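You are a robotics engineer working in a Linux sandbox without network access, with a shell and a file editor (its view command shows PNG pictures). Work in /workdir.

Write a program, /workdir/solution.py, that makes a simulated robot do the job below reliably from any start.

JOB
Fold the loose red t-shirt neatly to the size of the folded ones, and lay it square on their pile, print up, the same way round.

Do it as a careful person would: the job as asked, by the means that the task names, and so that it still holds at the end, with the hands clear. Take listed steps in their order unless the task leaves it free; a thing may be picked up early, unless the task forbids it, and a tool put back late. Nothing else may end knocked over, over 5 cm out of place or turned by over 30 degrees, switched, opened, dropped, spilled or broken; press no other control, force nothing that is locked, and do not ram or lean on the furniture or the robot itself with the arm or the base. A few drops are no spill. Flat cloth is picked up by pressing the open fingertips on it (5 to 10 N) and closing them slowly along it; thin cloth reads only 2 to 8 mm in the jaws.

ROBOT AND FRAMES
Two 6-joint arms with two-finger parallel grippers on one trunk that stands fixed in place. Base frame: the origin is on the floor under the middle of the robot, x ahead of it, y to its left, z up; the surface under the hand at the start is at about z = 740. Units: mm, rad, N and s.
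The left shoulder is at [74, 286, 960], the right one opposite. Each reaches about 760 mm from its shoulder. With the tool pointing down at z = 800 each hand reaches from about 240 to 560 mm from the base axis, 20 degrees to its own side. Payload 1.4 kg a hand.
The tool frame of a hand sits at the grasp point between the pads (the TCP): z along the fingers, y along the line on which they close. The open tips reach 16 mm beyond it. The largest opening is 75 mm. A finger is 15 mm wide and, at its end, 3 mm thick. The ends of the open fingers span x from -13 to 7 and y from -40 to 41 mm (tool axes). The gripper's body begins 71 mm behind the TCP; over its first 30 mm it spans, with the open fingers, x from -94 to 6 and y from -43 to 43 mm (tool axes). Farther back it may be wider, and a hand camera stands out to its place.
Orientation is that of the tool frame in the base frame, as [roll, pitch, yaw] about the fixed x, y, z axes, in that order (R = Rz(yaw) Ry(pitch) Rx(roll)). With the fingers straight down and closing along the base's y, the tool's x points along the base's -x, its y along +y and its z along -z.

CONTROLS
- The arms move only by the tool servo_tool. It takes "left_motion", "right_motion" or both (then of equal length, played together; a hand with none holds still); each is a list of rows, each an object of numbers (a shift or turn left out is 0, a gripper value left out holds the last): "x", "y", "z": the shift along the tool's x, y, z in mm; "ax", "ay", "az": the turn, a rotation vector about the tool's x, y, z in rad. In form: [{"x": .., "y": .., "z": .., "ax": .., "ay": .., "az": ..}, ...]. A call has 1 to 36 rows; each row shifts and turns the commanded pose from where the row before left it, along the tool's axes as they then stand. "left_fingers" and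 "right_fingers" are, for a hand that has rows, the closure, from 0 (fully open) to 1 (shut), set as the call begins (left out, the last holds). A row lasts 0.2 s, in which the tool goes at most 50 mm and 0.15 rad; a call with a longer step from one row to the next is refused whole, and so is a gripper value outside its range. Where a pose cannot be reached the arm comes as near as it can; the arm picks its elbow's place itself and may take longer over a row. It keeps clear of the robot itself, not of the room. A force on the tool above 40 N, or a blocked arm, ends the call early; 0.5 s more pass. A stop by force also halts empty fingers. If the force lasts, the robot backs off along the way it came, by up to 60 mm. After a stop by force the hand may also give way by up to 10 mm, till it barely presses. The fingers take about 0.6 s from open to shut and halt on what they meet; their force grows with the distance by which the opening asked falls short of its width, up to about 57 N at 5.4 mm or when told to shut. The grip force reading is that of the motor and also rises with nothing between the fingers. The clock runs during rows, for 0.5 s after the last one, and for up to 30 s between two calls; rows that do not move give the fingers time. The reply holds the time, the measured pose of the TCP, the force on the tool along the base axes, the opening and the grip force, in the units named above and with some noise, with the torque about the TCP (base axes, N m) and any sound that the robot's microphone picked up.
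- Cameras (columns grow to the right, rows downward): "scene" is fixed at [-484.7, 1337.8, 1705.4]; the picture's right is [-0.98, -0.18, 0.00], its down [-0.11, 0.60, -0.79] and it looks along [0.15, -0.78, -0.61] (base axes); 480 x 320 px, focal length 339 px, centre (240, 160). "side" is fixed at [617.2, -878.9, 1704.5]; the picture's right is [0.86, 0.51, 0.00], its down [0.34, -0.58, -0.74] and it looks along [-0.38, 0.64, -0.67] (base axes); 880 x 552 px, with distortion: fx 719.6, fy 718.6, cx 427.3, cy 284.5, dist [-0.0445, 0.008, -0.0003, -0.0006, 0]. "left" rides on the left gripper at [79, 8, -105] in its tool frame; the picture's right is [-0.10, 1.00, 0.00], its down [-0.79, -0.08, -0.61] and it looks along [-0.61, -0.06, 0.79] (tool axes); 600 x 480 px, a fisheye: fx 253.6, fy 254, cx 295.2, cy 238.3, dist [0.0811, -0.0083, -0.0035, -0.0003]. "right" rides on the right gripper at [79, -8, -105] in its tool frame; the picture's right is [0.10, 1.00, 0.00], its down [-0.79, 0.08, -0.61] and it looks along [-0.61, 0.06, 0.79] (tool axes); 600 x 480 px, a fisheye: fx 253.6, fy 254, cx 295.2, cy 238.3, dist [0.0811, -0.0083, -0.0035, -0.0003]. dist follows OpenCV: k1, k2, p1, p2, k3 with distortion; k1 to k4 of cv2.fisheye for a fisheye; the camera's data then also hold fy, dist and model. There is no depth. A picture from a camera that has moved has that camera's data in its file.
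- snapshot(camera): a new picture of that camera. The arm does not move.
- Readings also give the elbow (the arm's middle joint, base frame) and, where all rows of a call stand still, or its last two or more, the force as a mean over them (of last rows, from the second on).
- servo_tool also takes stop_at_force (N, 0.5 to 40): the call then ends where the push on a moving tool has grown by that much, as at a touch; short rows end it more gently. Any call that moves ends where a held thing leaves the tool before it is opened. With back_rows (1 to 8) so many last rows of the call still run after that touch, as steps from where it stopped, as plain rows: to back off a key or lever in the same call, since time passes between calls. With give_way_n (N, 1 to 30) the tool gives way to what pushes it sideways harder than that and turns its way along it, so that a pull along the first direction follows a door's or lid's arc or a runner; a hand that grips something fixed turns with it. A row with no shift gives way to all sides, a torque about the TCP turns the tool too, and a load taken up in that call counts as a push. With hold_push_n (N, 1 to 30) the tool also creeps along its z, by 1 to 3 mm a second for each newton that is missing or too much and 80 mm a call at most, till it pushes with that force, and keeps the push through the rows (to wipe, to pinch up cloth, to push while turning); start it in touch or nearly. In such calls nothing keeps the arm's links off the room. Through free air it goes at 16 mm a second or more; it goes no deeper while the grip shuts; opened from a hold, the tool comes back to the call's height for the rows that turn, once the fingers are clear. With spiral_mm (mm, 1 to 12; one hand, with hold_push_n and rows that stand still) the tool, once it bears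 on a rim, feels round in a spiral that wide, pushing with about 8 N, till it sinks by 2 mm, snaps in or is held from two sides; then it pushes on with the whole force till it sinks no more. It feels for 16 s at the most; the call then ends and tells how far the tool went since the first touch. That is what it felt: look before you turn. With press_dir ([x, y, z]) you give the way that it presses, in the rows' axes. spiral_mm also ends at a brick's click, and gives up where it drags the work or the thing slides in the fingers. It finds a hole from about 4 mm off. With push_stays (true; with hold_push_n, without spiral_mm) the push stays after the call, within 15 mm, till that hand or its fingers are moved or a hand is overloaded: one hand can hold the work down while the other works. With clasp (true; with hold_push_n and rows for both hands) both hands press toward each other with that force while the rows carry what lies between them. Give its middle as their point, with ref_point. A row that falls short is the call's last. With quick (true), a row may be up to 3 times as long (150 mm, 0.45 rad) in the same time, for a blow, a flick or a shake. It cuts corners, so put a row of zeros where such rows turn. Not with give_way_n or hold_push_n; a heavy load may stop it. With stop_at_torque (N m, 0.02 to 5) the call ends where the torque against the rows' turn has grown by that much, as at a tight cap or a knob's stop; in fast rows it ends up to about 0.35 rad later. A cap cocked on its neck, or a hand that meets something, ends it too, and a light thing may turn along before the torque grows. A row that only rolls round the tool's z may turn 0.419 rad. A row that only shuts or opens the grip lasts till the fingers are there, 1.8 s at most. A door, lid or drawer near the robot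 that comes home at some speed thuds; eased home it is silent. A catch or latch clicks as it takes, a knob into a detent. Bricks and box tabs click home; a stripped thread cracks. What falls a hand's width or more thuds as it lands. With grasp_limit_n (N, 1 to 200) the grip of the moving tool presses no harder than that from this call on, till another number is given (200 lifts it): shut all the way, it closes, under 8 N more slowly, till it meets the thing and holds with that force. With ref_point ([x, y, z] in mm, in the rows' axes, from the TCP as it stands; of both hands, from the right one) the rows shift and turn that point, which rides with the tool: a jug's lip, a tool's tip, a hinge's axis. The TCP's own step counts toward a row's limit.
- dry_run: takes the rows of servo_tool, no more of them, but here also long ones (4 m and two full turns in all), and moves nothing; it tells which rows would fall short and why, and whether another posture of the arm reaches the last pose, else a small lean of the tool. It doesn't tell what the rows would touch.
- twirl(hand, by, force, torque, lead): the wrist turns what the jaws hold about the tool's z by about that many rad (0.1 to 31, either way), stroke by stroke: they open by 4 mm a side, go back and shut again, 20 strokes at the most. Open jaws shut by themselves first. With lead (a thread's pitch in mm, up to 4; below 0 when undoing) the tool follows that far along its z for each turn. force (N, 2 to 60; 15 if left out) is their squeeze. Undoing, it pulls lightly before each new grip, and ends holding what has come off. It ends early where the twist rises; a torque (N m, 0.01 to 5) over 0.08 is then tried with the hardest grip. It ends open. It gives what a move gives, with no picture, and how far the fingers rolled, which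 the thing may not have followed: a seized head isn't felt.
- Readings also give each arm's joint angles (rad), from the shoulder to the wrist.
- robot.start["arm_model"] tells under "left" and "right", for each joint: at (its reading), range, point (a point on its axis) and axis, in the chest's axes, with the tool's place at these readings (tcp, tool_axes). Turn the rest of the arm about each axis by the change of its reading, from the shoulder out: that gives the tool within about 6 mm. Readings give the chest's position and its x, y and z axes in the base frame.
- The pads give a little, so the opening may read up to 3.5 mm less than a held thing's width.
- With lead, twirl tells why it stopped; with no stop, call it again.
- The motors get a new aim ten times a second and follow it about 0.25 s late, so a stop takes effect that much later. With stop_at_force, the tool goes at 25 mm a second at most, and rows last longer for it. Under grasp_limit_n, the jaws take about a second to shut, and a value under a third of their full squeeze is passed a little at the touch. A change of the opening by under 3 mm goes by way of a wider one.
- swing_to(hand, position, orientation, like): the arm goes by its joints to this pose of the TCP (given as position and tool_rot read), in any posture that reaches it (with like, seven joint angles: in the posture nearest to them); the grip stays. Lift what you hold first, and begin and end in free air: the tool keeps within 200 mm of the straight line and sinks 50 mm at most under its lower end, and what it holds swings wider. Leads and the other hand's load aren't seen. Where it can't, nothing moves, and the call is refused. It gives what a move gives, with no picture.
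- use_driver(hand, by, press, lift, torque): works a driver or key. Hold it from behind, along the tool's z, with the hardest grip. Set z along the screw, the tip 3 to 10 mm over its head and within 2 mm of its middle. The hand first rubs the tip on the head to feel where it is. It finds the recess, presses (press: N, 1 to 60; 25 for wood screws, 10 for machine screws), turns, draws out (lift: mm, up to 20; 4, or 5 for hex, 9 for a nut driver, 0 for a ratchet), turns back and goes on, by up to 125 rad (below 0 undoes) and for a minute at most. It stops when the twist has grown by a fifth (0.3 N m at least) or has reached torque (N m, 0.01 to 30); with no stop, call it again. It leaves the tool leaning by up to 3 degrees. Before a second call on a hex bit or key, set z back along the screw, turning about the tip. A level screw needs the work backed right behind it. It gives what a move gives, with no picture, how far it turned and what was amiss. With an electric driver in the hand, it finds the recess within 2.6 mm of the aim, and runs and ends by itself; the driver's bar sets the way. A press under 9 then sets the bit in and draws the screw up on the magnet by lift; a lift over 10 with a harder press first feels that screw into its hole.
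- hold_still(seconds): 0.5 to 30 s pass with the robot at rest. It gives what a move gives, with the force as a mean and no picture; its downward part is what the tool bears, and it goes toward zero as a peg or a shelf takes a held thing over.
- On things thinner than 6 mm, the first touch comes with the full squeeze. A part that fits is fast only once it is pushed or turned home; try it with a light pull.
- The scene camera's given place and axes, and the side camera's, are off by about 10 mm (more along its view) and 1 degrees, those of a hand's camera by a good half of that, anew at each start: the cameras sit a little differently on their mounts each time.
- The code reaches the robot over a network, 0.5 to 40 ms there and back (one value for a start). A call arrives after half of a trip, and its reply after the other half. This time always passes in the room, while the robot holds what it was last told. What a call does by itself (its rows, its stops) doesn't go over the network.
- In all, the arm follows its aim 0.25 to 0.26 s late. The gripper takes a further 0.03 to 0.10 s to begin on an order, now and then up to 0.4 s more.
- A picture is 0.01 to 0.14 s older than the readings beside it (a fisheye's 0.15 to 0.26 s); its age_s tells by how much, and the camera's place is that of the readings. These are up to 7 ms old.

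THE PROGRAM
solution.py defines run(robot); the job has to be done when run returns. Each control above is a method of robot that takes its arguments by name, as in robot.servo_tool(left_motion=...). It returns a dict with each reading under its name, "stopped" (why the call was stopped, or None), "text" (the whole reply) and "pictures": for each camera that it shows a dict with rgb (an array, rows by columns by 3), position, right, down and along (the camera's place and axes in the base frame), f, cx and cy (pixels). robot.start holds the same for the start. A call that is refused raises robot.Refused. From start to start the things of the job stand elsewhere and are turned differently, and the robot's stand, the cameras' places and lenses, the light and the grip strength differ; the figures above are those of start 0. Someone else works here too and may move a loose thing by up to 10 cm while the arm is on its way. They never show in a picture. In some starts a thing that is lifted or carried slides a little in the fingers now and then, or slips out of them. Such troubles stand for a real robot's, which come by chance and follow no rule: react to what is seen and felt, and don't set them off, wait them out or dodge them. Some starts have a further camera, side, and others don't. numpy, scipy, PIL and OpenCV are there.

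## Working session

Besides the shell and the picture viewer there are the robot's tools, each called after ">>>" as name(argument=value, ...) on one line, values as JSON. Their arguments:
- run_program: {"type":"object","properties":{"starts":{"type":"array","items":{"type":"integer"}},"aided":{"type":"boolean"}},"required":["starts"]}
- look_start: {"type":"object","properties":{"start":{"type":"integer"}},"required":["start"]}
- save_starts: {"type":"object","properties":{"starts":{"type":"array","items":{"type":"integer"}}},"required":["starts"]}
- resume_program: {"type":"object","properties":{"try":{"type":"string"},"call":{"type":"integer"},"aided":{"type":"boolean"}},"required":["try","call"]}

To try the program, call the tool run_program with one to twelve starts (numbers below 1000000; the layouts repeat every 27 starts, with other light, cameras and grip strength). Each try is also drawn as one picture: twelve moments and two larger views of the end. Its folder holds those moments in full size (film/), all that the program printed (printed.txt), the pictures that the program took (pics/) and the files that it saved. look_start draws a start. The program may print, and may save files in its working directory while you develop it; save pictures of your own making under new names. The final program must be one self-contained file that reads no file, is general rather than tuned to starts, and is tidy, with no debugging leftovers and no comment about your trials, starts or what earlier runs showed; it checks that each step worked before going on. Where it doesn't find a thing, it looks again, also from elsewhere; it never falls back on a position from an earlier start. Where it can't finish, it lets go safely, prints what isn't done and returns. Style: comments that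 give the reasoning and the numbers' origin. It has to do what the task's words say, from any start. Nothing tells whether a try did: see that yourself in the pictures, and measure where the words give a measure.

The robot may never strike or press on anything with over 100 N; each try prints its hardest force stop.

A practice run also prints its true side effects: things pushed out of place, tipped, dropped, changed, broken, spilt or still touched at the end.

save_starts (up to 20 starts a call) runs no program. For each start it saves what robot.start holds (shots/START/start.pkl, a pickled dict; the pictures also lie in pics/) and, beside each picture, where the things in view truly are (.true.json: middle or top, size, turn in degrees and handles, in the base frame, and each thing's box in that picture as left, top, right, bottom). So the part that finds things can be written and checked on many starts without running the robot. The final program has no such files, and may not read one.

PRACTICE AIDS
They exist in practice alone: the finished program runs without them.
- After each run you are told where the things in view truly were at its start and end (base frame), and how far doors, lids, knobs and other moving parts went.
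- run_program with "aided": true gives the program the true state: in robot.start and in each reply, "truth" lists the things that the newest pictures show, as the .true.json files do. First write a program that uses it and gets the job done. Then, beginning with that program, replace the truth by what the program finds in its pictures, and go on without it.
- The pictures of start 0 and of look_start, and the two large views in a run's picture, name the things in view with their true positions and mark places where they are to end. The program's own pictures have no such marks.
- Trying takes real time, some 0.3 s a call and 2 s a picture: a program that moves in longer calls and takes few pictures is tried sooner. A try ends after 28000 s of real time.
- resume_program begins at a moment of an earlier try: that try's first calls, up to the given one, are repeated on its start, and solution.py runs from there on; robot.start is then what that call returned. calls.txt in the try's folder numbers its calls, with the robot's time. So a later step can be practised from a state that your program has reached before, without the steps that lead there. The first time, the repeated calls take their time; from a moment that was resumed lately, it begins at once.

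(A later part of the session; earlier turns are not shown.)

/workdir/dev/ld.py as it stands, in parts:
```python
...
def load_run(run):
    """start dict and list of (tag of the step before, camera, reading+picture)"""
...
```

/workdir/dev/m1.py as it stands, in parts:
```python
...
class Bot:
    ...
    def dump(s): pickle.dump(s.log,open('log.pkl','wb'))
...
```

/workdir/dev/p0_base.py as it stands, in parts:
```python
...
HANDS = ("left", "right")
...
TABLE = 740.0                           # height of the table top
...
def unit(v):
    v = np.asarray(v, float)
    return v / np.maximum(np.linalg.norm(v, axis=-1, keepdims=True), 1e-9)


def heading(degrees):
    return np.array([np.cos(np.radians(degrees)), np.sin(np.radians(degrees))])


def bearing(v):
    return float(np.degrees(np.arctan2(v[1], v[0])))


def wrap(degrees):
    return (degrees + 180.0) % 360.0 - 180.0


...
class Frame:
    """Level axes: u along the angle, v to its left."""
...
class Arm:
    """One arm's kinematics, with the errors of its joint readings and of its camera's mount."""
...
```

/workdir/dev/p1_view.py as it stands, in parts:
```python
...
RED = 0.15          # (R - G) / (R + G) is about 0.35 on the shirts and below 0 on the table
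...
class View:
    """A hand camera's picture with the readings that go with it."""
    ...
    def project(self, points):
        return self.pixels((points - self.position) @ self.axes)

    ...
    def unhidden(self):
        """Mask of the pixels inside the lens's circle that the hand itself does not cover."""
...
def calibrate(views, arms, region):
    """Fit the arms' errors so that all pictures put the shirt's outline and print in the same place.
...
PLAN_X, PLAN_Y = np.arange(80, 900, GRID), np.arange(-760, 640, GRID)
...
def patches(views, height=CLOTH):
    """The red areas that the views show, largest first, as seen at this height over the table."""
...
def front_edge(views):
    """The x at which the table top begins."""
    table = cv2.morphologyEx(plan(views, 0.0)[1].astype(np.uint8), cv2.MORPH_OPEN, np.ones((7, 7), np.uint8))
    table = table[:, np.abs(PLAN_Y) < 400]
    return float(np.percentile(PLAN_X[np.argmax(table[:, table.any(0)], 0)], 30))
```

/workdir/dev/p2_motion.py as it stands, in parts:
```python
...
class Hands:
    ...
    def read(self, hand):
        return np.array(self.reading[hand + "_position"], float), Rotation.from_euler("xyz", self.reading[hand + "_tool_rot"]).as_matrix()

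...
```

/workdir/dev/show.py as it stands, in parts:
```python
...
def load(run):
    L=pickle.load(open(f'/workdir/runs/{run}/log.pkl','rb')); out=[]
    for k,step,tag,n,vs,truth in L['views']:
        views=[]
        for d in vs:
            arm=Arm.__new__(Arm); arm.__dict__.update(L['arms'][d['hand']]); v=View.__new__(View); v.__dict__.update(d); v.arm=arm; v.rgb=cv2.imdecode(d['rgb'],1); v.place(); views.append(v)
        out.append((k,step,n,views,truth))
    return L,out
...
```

View /workdir/view/a.png

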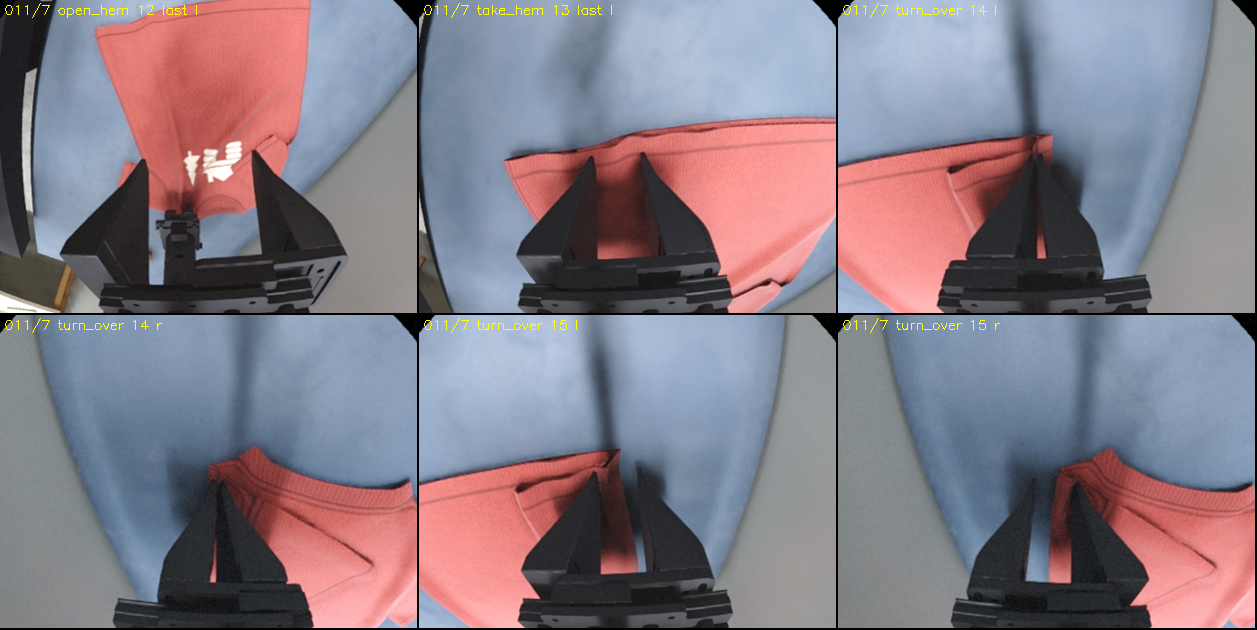

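View /workdir/view/b.png

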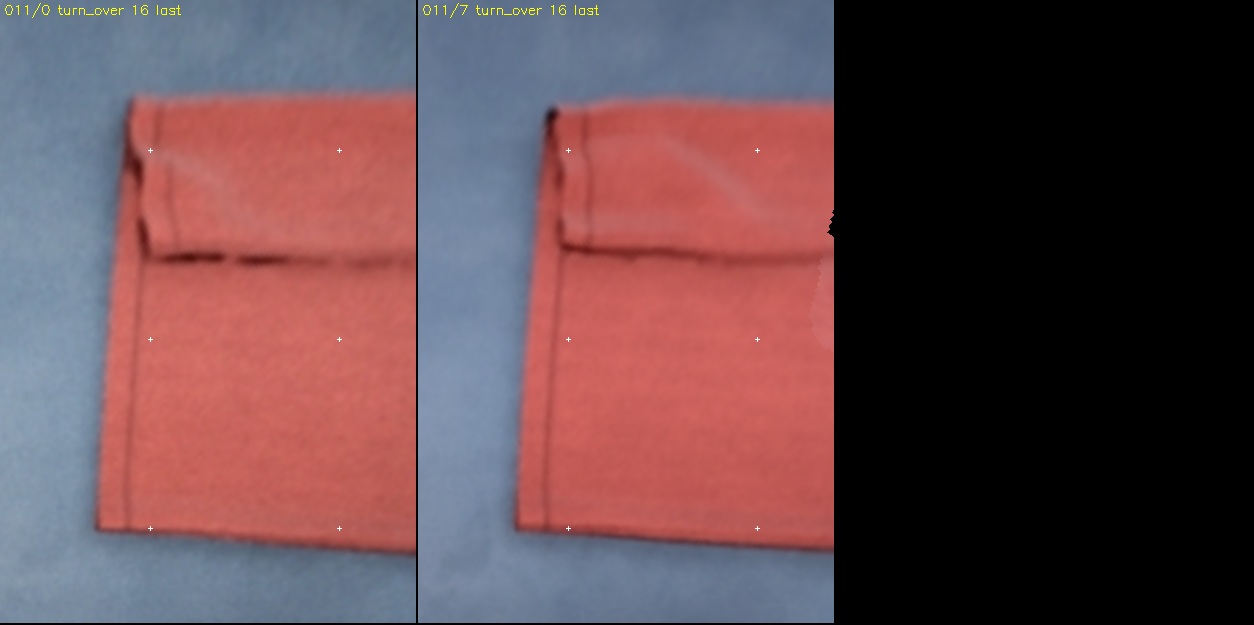

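```bash
cd /workdir; BOX=150,680,-280,320 H=4 python3 dev/show.py a 2 0.95 'open_hem.*last' 011_start0 011_start7; grep -E "TRUTH|^==" runs/011_start0/trace.txt | cut -c1-200; grep -E "take_hem|turn_over|take_sh" runs/011_start7/trace.txt | cut -c1-200
```

```text
== survey after call 0
    TRUTH ('own_corners', [[177.0, 99.0, 756.0], [415.0, -131.0, 749.0], [579.0, -242.0, 743.0], [469.0, 28.0, 748.0]]) ('neck', [601.0, 24.0, 742.0]) ('top_z', 759.0)
== bring_near after call 27
    TRUTH ('own_corners', [[523.0, 262.0, 754.0], [400.0, -45.0, 751.0], [356.0, -238.0, 742.0], [566.0, -36.0, 748.0]]) ('neck', [610.0, -159.0, 742.0]) ('top_z', 758.0)
== take_shoulder after call 38
    TRUTH ('own_corners', [[528.0, 258.0, 754.0], [402.0, -45.0, 751.0], [368.0, -240.0, 742.0], [562.0, -42.0, 748.0]]) ('neck', [600.0, -168.0, 742.0]) ('top_z', 759.0)
== open_hem after call 44
    TRUTH ('own_corners', [[473.0, 286.0, 747.0], [223.0, 89.0, 753.0], [363.0, -227.0, 741.0], [538.0, -34.0, 748.0]]) ('neck', [587.0, -157.0, 742.0]) ('top_z', 761.0)
== take_hem after call 55
    TRUTH ('own_corners', [[461.0, 285.0, 746.0], [229.0, 99.0, 751.0], [363.0, -228.0, 741.0], [539.0, -35.0, 748.0]]) ('neck', [587.0, -157.0, 742.0]) ('top_z', 762.0)
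== turn_over after call 61
    TRUTH ('own_corners', [[399.0, 229.0, 742.0], [539.0, 202.0, 751.0], [467.0, -141.0, 750.0], [297.0, -106.0, 741.0]]) ('neck', [531.0, -209.0, 742.0]) ('top_z', 760.0)
== fold_side after call 73
    TRUTH ('own_corners', [[452.0, 226.0, 754.0], [531.0, 205.0, 752.0], [461.0, -139.0, 747.0], [561.0, -99.0, 762.0]]) ('neck', [526.0, -205.0, 742.0]) ('top_z', 765.0)
== turn_strip after call 91
    TRUTH ('own_corners', [[682.0, 84.0, 753.0], [658.0, 8.0, 753.0], [324.0, 63.0, 747.0], [365.0, -38.0, 764.0]]) ('neck', [254.0, -1.0, 742.0]) ('top_z', 766.0)
== fold_across after call 101
== take_shoulder after call 37
 38 t= 43.8 r= 133 take_shoulder.pinch.touch.travel | r n10 [ 527 -184   33] off[10 10 16] F[0 0 0] g30.2 
 39 t= 44.5 r= 134 take_shoulder.pinch.touch.settle | r n1 [ 513 -191    9] off[ 6 13  8] F[2 0 1] g30.2 
 40 t= 45.3 r= 136 take_shoulder.pinch.touch.settle | r n1 [ 512 -196    9] off[ 3 11  4] F[0 0 0] g30.2 
 41 t= 46.0 r= 138 take_shoulder.pinch.touch.settle | r n1 [ 516 -196   14] off[ 4 10  6] F[-1  0 -1] g30.2 
 42 t= 48.2 r= 143 take_shoulder.pinch.touch.stay.stay | r n8 [ 521 -195    3] off[ 8 11 -6] F[-2  0  2] g30.2 
 44 t= 51.6 r= 169 take_shoulder.pinch.stay.stay | r n1 [ 525 -195    2] off[12 11 -6] F[-2  0  6] g3.2 
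 45 t= 52.4 r= 175 take_shoulder.pinch.lift_off | r n1 [ 521 -196    4] off[  8  10 -10] F[2 0 0] g3.2 
== take_hem after call 56
 57 t= 69.6 r= 339 take_hem.pinch.touch.travel | l n6 [308 117  26] off[5 0 9] F[0 1 0] g30.2 
 58 t= 70.3 r= 344 take_hem.pinch.touch.settle | l n1 [304 119  14] off[6 2 7] F[1 0 0] g30.2 
 59 t= 72.4 r= 358 take_hem.pinch.touch.stay.stay | l n8 [304 118   2] off[ 6  1 -5] F[0 1 6] g30.2 
 61 t= 75.0 r= 380 take_hem.pinch.stay.stay | l n1 [303 118   2] off[ 5  1 -5] F[0 0 6] g2.9 
 62 t= 75.8 r= 386 take_hem.pinch.lift_off | l n1 [299 121   8] off[ 1  4 -5] F[ 1  0 -2] g2.9 
== turn_over after call 62
 63 t= 79.4 r= 410 turn_over | l n15 [228 189 370] off[ 3 -4 -2] F[ 1  0 -1] g2.5 | r n15 [ 226 -193  368] off[ 1 -1 -3] F[ 0  0 -1] g3.2 
 64 t= 83.6 r= 436 turn_over | l n18 [614 185  28] off[ 4 -8 14] F[ 0 -1  2] g2.5 | r n18 [ 603 -190   17] off[-7  3  3] F[-5 -2  0] g3.2 
 65 t= 84.5 r= 443 turn_over.settle | l n1 [610 192   6] off[ 3 -8 10] F[ 2 -1  3] g2.5 | r n1 [ 615 -192   13] off[-1  4  7] F[0 0 1] g3.2 
 66 t= 85.3 r= 449 turn_over.settle | l n1 [610 192   6] off[ 3 -9  8] F[ 1 -2  2] g2.5 | r n1 [ 614 -192    7] off[2 4 5] F[4 1 2] g3.2 
 69 t= 86.7 r= 462 turn_over.stay.stay | l n1 [614 193   8] off[ 7 -8 10] F[ 1 -1  4] g25.6 | r n1 [ 619 -194    9] off[7 3 7] F[3 1 2] g26.3 
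 73 t= 89.8 r= 478 turn_over.look_from.travel | l n10 [334 227 299] off[ 4 -3  0] F[ 0  1 -1] g25.6 | r n10 [ 331 -231  296] off[ 1 -1 -4] F[ 0  0 -1] g26.3 
```

View /workdir/view/a.png

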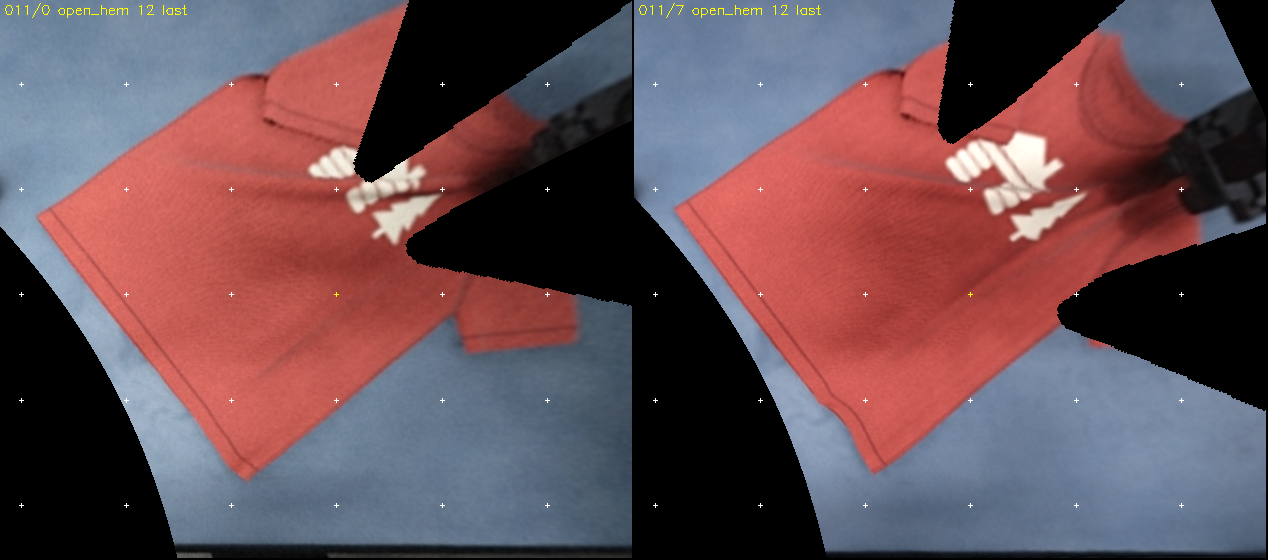

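```bash
cd /workdir; cat dev/tfit.py | head -40; cat dev/ld.py; ls shots | tr '\n' ' '
```

```text
import sys; from ld import *
exec(''.join(open('/workdir/dev/%s.py'%f).read() for f in('p0_base','p1_view','p2_motion','p3_shapes')))
from tcal import true_frame
np.set_printoptions(suppress=True,linewidth=200,precision=1)
for run in sys.argv[1:]:
    st,V=load_run(run); arms={h:Arm(st['arm_model'][h],np.array(st['chest position'])) for h in HANDS}
    views=[View(h,arms[h],st['pictures'][h],st) for h in HANDS]+[View(c,arms[c],r['pictures'][c],r) for _,c,r in V if c in HANDS]
    T=[t for t in st['truth'] if t['name']=='red t-shirt'][0]; W=true_frame(T)
    P=patches(views[2:4]); print(run[-8:],[(p.area,p.centre,len(p.print)) for p in P])
    hull=cv2.convexHull(P[0].points.astype(np.float32))[:,0]
    from scipy.spatial import ConvexHull
    eq=ConvexHull(P[0].points).equations
    t=time.time(); m=calibrate(views,arms,lambda p,d:(p@eq[:,:2].T+eq[:,2]).max(1)<d+20); print('  misfit',np.array(m),round(time.time()-t,1))
    for v in views[-2:]: v.free=v.unhidden()
    P=patches(views[-2:]); print('  ',[(p.area,p.centre,len(p.print)) for p in P]); t=time.time()
    F,sc=find_shirt(P[0]); print('   fit',W.local(F.origin),round(wrap(F.angle-W.angle),1),sc,round(time.time()-t,2),'print',F.local(P[0].print).mean(0),F.local(P[0].print).min(0),F.local(P[0].print).max(0))
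    c=straight_edge(P[0],F,np.array([-1.,0]),(-150,120)); print('   tip',F.local(mirrored(F(-420,-175),c)),F.local(T['own_corners'][1][:2]),round(wrap(c.angle-F.angle),1))
import pickle,glob,json,cv2,numpy as np
def load_run(run):
    """start dict and list of (tag of the step before, camera, reading+picture)"""
    L=pickle.load(open(run+'/log.pkl','rb')); out=[]
    def pic(f):
        c=json.load(open(f[:-4]+'.json')); c['rgb']=cv2.imread(f)[...,::-1].copy()
        for k in('position','right','down','along','dist'):
            if k in c: c[k]=np.array(c[k])
        return c
    start=dict(L[0][1]); start['pictures']={c:pic(f'{run}/pics/000_{c}.png') for c in('left','right')}
    fs=sorted(f for f in glob.glob(run+'/pics/*.png') if '/000_' not in f); k=0; prev=''; last=dict(start)
    for tag,o,c in L[1:]:
        last.update(o)
        if tag.startswith('snap'):
            cam=tag[5:]; r=dict(last); r['pictures']={cam:pic(fs[k])}; r['file']=fs[k]; k+=1; out.append((prev,cam,r))
        else: prev=tag
    return start,out
0 1 10 11 12 13 14 15 16 17 18 19 2 20 21 22 23 24 25 26 3 4 5 6 7 8 9 
```

```bash
cd /workdir/dev; cat > tfront.py <<'E'
import sys; from ld import *
exec(''.join(open('/workdir/dev/%s.py'%f).read() for f in('p0_base','p1_view','p2_motion','p3_shapes')))
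np.set_printoptions(suppress=True,linewidth=200,precision=2)
ims=[]
for run in sys.argv[1:]:
    st,V=load_run(run); arms={h:Arm(st['arm_model'][h],np.array(st['chest position'])) for h in HANDS}
    views=[View(h,arms[h],st['pictures'][h],st) for h in HANDS]+[View(c,arms[c],r['pictures'][c],r) for _,c,r in V if c in HANDS]
    P=patches(views[2:4]); eq=ConvexHull(P[0].points).equations
    m=calibrate(views,arms,lambda p,d:(p@eq[:,:2].T+eq[:,2]).max(1)<d+20); print(run,'misfit',np.array(m))
    pickle.dump(views,open('/tmp/v_'+run.split('/')[-1]+'.pkl','wb'))
    cells = np.stack(np.meshgrid(PLAN_X[::-1], PLAN_Y[::-1], [TABLE], indexing="ij"), -1)[:, :, 0]
    row=[]
    for v in views[-2:]:
        px=v.project(cells).astype(np.float32); row.append(cv2.resize(cv2.remap(v.rgb[...,::-1].copy(),px,None,1),None,fx=.45,fy=.45)); b=cv2.remap(v.blue,px,None,1); row.append(cv2.resize(cv2.cvtColor(np.clip(b*600,0,255).astype(np.uint8),cv2.COLOR_GRAY2BGR),None,fx=.45,fy=.45))
    ims.append(np.hstack(row)); print(front_edge(views[-2:]))
cv2.imwrite('/workdir/view/a.png',np.vstack(ims))
E
python3 tfront.py ../runs/010_start*
```

```text
../runs/010_start0 misfit [1.01 0.81 0.78 0.71 0.73 0.69 0.64 1.03 0.79 0.7  0.77 0.77 0.61 0.63 0.73 0.63 0.85 0.74 0.78 0.71]
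100.0
../runs/010_start10 misfit [0.77 0.66 0.63 0.77 0.57 0.73 0.61 0.67 0.55 1.66 0.64 0.62 0.59 0.57 0.58 0.6  0.5  0.88 0.65 0.75]
196.0
../runs/010_start12 misfit [0.68 0.51 0.7  0.59 0.6  0.56 1.57 0.73 0.49 0.57 0.89 0.7  0.61 0.53 0.67 0.74 0.59 0.77 0.65 0.61]
152.0
../runs/010_start14 misfit [0.89 0.62 0.76 0.67 0.8  0.61 1.18 1.09 0.86 0.69 0.88 0.75 0.61 0.62 0.79 0.58 0.89 0.56 0.72 0.66]
156.0
../runs/010_start23 misfit [0.59 0.49 0.52 0.62 0.44 0.46 1.4  1.04 0.49 0.55 0.62 0.55 0.63 0.56 0.63 0.52 0.67 0.43 0.5  0.62]
246.0
../runs/010_start4 misfit [0.55 0.45 0.57 0.68 0.49 0.42 0.9  0.77 0.42 0.48 0.67 0.59 0.47 0.55 0.59 0.63 0.63 0.6  0.6  0.64]
196.0
```

View /workdir/view/a.png

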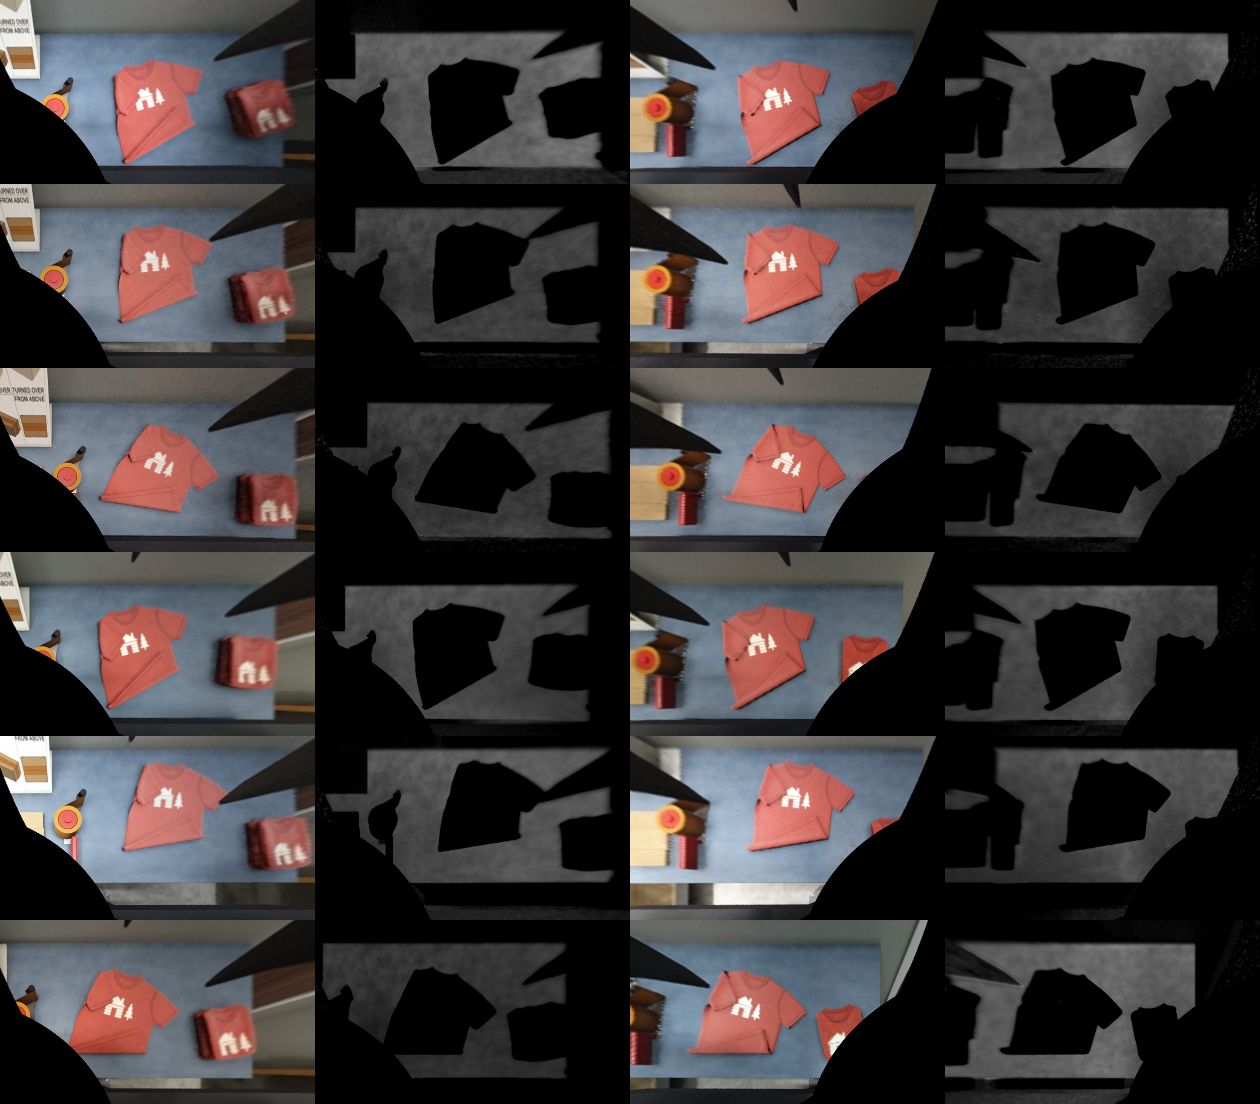

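```bash
cd /workdir/dev; cat > /tmp/t.py <<'E'
import sys,glob,pickle
exec(''.join(open('/workdir/dev/%s.py'%f).read() for f in('p0_base','p1_view','p2_motion','p3_shapes')))
np.set_printoptions(suppress=True,linewidth=220,precision=2)
for f in sorted(glob.glob('/tmp/v_*.pkl')):
    vs=pickle.load(open(f,'rb'))
    for h in HANDS:
        print(f[-12:-4],h[0],np.array([np.percentile(v.blue[v.unhidden()&(v.light>30)],85) for v in vs if v.hand==h]),'red',np.array([np.median(v.red[v.red>RED]) for v in vs if v.hand==h])[[1,5]])
out=[]
for k in range(27):
    st=pickle.load(open(f'/workdir/shots/{k}/start.pkl','rb')); arms={h:Arm(st['arm_model'][h],np.array(st['chest position'])) for h in HANDS}
    for h in HANDS:
        v=View(h,arms[h],st['pictures'][h],st); m=v.unhidden()&(v.light>30); b=np.percentile(v.blue[m],93); t=m&(v.blue>b-.04)
        out.append((b,np.median(v.red[t]),np.median(v.red[m&(v.red>RED)]),np.median(v.light[t])))
o=np.array(out); print(np.sort(o,0).T)
E
python3 /tmp/t.py
```

```text
0_start0 l [0.15 0.15 0.15 0.16 0.16 0.16 0.15 0.16 0.16 0.15] red [0.3  0.33]
0_start0 r [0.14 0.14 0.14 0.15 0.14 0.15 0.14 0.14 0.15 0.14] red [0.32 0.35]
_start10 l [0.1  0.1  0.1  0.11 0.11 0.1  0.1  0.1  0.11 0.1 ] red [0.28 0.32]
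_start10 r [0.09 0.1  0.1  0.11 0.11 0.1  0.1  0.1  0.11 0.1 ] red [0.33 0.33]
_start12 l [0.09 0.09 0.09 0.1  0.1  0.1  0.09 0.09 0.1  0.09] red [0.29 0.34]
_start12 r [0.1  0.11 0.11 0.11 0.11 0.1  0.1  0.1  0.11 0.11] red [0.32 0.34]
_start14 l [0.11 0.12 0.12 0.13 0.13 0.13 0.12 0.12 0.13 0.12] red [0.32 0.36]
_start14 r [0.11 0.12 0.12 0.13 0.14 0.1  0.11 0.11 0.13 0.12] red [0.34 0.36]
_start23 l [0.14 0.12 0.13 0.14 0.14 0.12 0.12 0.13 0.14 0.12] red [0.24 0.27]
_start23 r [0.12 0.12 0.13 0.13 0.13 0.12 0.12 0.12 0.13 0.12] red [0.29 0.29]
0_start4 l [0.08 0.08 0.08 0.08 0.07 0.09 0.08 0.08 0.09 0.08] red [0.34 0.39]
0_start4 r [0.15 0.16 0.16 0.17 0.18 0.14 0.16 0.16 0.17 0.16] red [0.31 0.35]
[[  0.05   0.05   0.06   0.07   0.07   0.07   0.08   0.09   0.09   0.09   0.1    0.1    0.1    0.1    0.1    0.1    0.11   0.11   0.11   0.12   0.12   0.12   0.13   0.13   0.13   0.13   0.13   0.13   0.13   0.14   0.14
    0.14   0.14   0.15   0.15   0.15   0.15   0.15   0.15   0.16   0.16   0.16   0.16   0.16   0.16   0.16   0.16   0.17   0.17   0.17   0.17   0.19   0.19   0.2 ]
 [ -0.1   -0.1   -0.09  -0.09  -0.09  -0.09  -0.08  -0.08  -0.08  -0.08  -0.08  -0.08  -0.07  -0.07  -0.07  -0.07  -0.07  -0.07  -0.07  -0.07  -0.07  -0.07  -0.06  -0.06  -0.06  -0.06  -0.06  -0.06  -0.06  -0.06  -0.06
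   -0.06  -0.06  -0.05  -0.05  -0.05  -0.05  -0.05  -0.05  -0.05  -0.05  -0.04  -0.04  -0.04  -0.04  -0.04  -0.04  -0.04  -0.04  -0.04  -0.04  -0.03  -0.02  -0.02]
 [  0.25   0.29   0.29   0.29   0.29   0.29   0.29   0.3    0.3    0.31   0.32   0.32   0.33   0.33   0.33   0.33   0.33   0.34   0.34   0.34   0.34   0.34   0.34   0.34   0.34   0.35   0.35   0.35   0.35   0.35   0.35
    0.35   0.35   0.35   0.36   0.36   0.36   0.36   0.36   0.36   0.36   0.37   0.37   0.37   0.37   0.37   0.37   0.38   0.38   0.38   0.39   0.39   0.39   0.4 ]
 [ 92.69  98.82 101.23 101.28 102.2  103.69 104.01 104.13 104.76 105.28 105.3  105.85 105.95 107.29 108.16 109.47 109.54 110.31 110.92 111.38 112.54 113.94 114.24 115.1  115.7  115.74 116.   116.35 118.31 119.02 120.38
  122.3  124.62 124.78 125.   125.92 127.96 128.01 128.5  129.7  131.43 131.56 132.71 136.23 137.47 137.9  138.91 139.47 142.19 144.83 152.12 154.5  157.72 195.13]]
```

```bash
cd /workdir/dev; python3 lay.py > /tmp/lay.txt; cat > /tmp/t.py <<'E'
import sys,glob,pickle,re,json
exec(''.join(open('/workdir/dev/%s.py'%f).read() for f in('p0_base','p1_view','p2_motion','p3_shapes')))
np.set_printoptions(suppress=True,linewidth=220,precision=0)
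size=np.array([229,189.]); diag=bearing(size); axle=size/6
def route(a,b,k0,k1):
    p0,p3=a(*axle),b(*axle); d=np.linalg.norm(p3-p0)
    P=np.array([p0,p0-k0*d*heading(a.angle+diag),p3+k1*d*heading(b.angle+diag),p3])
    t=np.linspace(0,1,201)[:,None]
    B=(1-t)**3*P[0]+3*t*(1-t)**2*P[1]+3*t*t*(1-t)*P[2]+t**3*P[3]
    D=(1-t)**2*(P[1]-P[0])+2*t*(1-t)*(P[2]-P[1])+t*t*(P[3]-P[2])
    return [Frame(Frame(p,bearing(-q)-diag)(*-axle),bearing(-q)-diag) for p,q in zip(B,D)]
held=-size/2+24*unit(size)
for k0,k1 in((.15,.45),(.1,.38),(.1,.5)):
  print(k0,k1)
  for l in open('/tmp/lay.txt'):
    m=re.search(r'^(\d+) .*pile \[(.*?), (.*?)\] (\S+) gun \[(.*?),',l); k=int(m[1])
    if m[4]=='None' or k not in(0,3,7,12,17,18,19,20,21,23): continue
    pile=Frame((float(m[2]),float(m[3])),float(m[4])+90); front=float(m[5])-205
    y0=max(0,pile.origin[1]+105+260); a=Frame((max(235,front+20)+335,y0),0)
    F=route(a,pile,k0,k1); G=np.array([f(*held) for f in F]); d=np.diff(G,axis=0); st=np.array([wrap(bearing(-x)-f.angle-diag) for x,f in zip(d,F)])
    far=max(max(f(115,95)[0],f(115,-95)[0]) for f in F)
    s=np.cumsum(np.linalg.norm(d,axis=1)[::-1])[::-1]
    print(k,'len',int(s[0]),'steer at 400,300,200,100,0:',np.array([st[np.argmin(abs(s-x))] for x in(400,300,200,100,0)]),'max',int(st.max()),'swing',int(max(f.angle for f in F)),'wall',int(front+600-far),'reach',int(np.linalg.norm(G-[60,-300],axis=1).max()))
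E
python3 /tmp/t.py
```

```text
0.15 0.45
0 len 550 steer at 400,300,200,100,0: [ 11.  -4.  -9. -13. -16.] max 75 swing 35 wall 40 reach 473
3 len 557 steer at 400,300,200,100,0: [ 20. -12. -29. -41. -42.] max 83 swing 46 wall 67 reach 529
7 len 639 steer at 400,300,200,100,0: [ -4. -15. -24. -32. -33.] max 80 swing 45 wall 23 reach 509
12 len 630 steer at 400,300,200,100,0: [ -4. -11. -17. -21. -23.] max 75 swing 34 wall 41 reach 473
17 len 575 steer at 400,300,200,100,0: [ 11. -15. -32. -45. -44.] max 83 swing 47 wall 15 reach 531
18 len 605 steer at 400,300,200,100,0: [  7. -16. -34. -48. -46.] max 84 swing 55 wall 48 reach 556
19 len 594 steer at 400,300,200,100,0: [ 10. -16. -36. -49. -47.] max 84 swing 53 wall 54 reach 551
20 len 613 steer at 400,300,200,100,0: [ 10. -14. -32. -45. -44.] max 84 swing 59 wall 34 reach 576
21 len 453 steer at 400,300,200,100,0: [ 41.   2.  -6.  -9. -12.] max 71 swing 23 wall 102 reach 506
23 len 663 steer at 400,300,200,100,0: [ -4. -11. -17. -22. -24.] max 77 swing 41 wall 96 reach 525
0.1 0.38
0 len 556 steer at 400,300,200,100,0: [  5.  -3.  -6. -12. -21.] max 84 swing 33 wall 32 reach 484
3 len 554 steer at 400,300,200,100,0: [ 11. -10. -23. -41. -52.] max 87 swing 43 wall 64 reach 530
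7 len 639 steer at 400,300,200,100,0: [ -4. -11. -20. -33. -42.] max 86 swing 42 wall 18 reach 512
12 len 633 steer at 400,300,200,100,0: [ -3.  -8. -13. -21. -31.] max 83 swing 32 wall 34 reach 483
17 len 571 steer at 400,300,200,100,0: [  5. -11. -26. -45. -54.] max 88 swing 44 wall 12 reach 531
18 len 601 steer at 400,300,200,100,0: [  3. -12. -28. -48. -55.] max 88 swing 51 wall 52 reach 550
19 len 589 steer at 400,300,200,100,0: [  5. -12. -29. -50. -57.] max 88 swing 50 wall 56 reach 547
20 len 609 steer at 400,300,200,100,0: [  4. -11. -25. -45. -54.] max 88 swing 56 wall 39 reach 566
21 len 458 steer at 400,300,200,100,0: [ 36.   0.  -4.  -8. -16.] max 82 swing 22 wall 95 reach 506
23 len 666 steer at 400,300,200,100,0: [ -4.  -8. -14. -22. -32.] max 85 swing 39 wall 89 reach 532
0.1 0.5
0 len 563 steer at 400,300,200,100,0: [  3.  -6.  -9. -11. -13.] max 83 swing 35 wall 28 reach 490
3 len 577 steer at 400,300,200,100,0: [  5. -18. -31. -38. -36.] max 88 swing 49 wall 56 reach 551
7 len 661 steer at 400,300,200,100,0: [-10. -18. -25. -29. -28.] max 86 swing 48 wall 11 reach 533
12 len 649 steer at 400,300,200,100,0: [ -9. -13. -17. -19. -19.] max 84 swing 36 wall 27 reach 494
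17 len 596 steer at 400,300,200,100,0: [ -1. -19. -33. -42. -38.] max 88 swing 50 wall 5 reach 553
18 len 626 steer at 400,300,200,100,0: [ -3. -20. -35. -44. -40.] max 88 swing 57 wall 36 reach 576
19 len 615 steer at 400,300,200,100,0: [ -2. -21. -36. -46. -41.] max 89 swing 56 wall 42 reach 572
20 len 634 steer at 400,300,200,100,0: [ -2. -19. -33. -41. -38.] max 88 swing 61 wall 23 reach 592
21 len 462 steer at 400,300,200,100,0: [ 39.  -2.  -6.  -8. -10.] max 81 swing 23 wall 93 reach 506
23 len 683 steer at 400,300,200,100,0: [ -9. -13. -17. -19. -20.] max 85 swing 43 wall 83 reach 549
```

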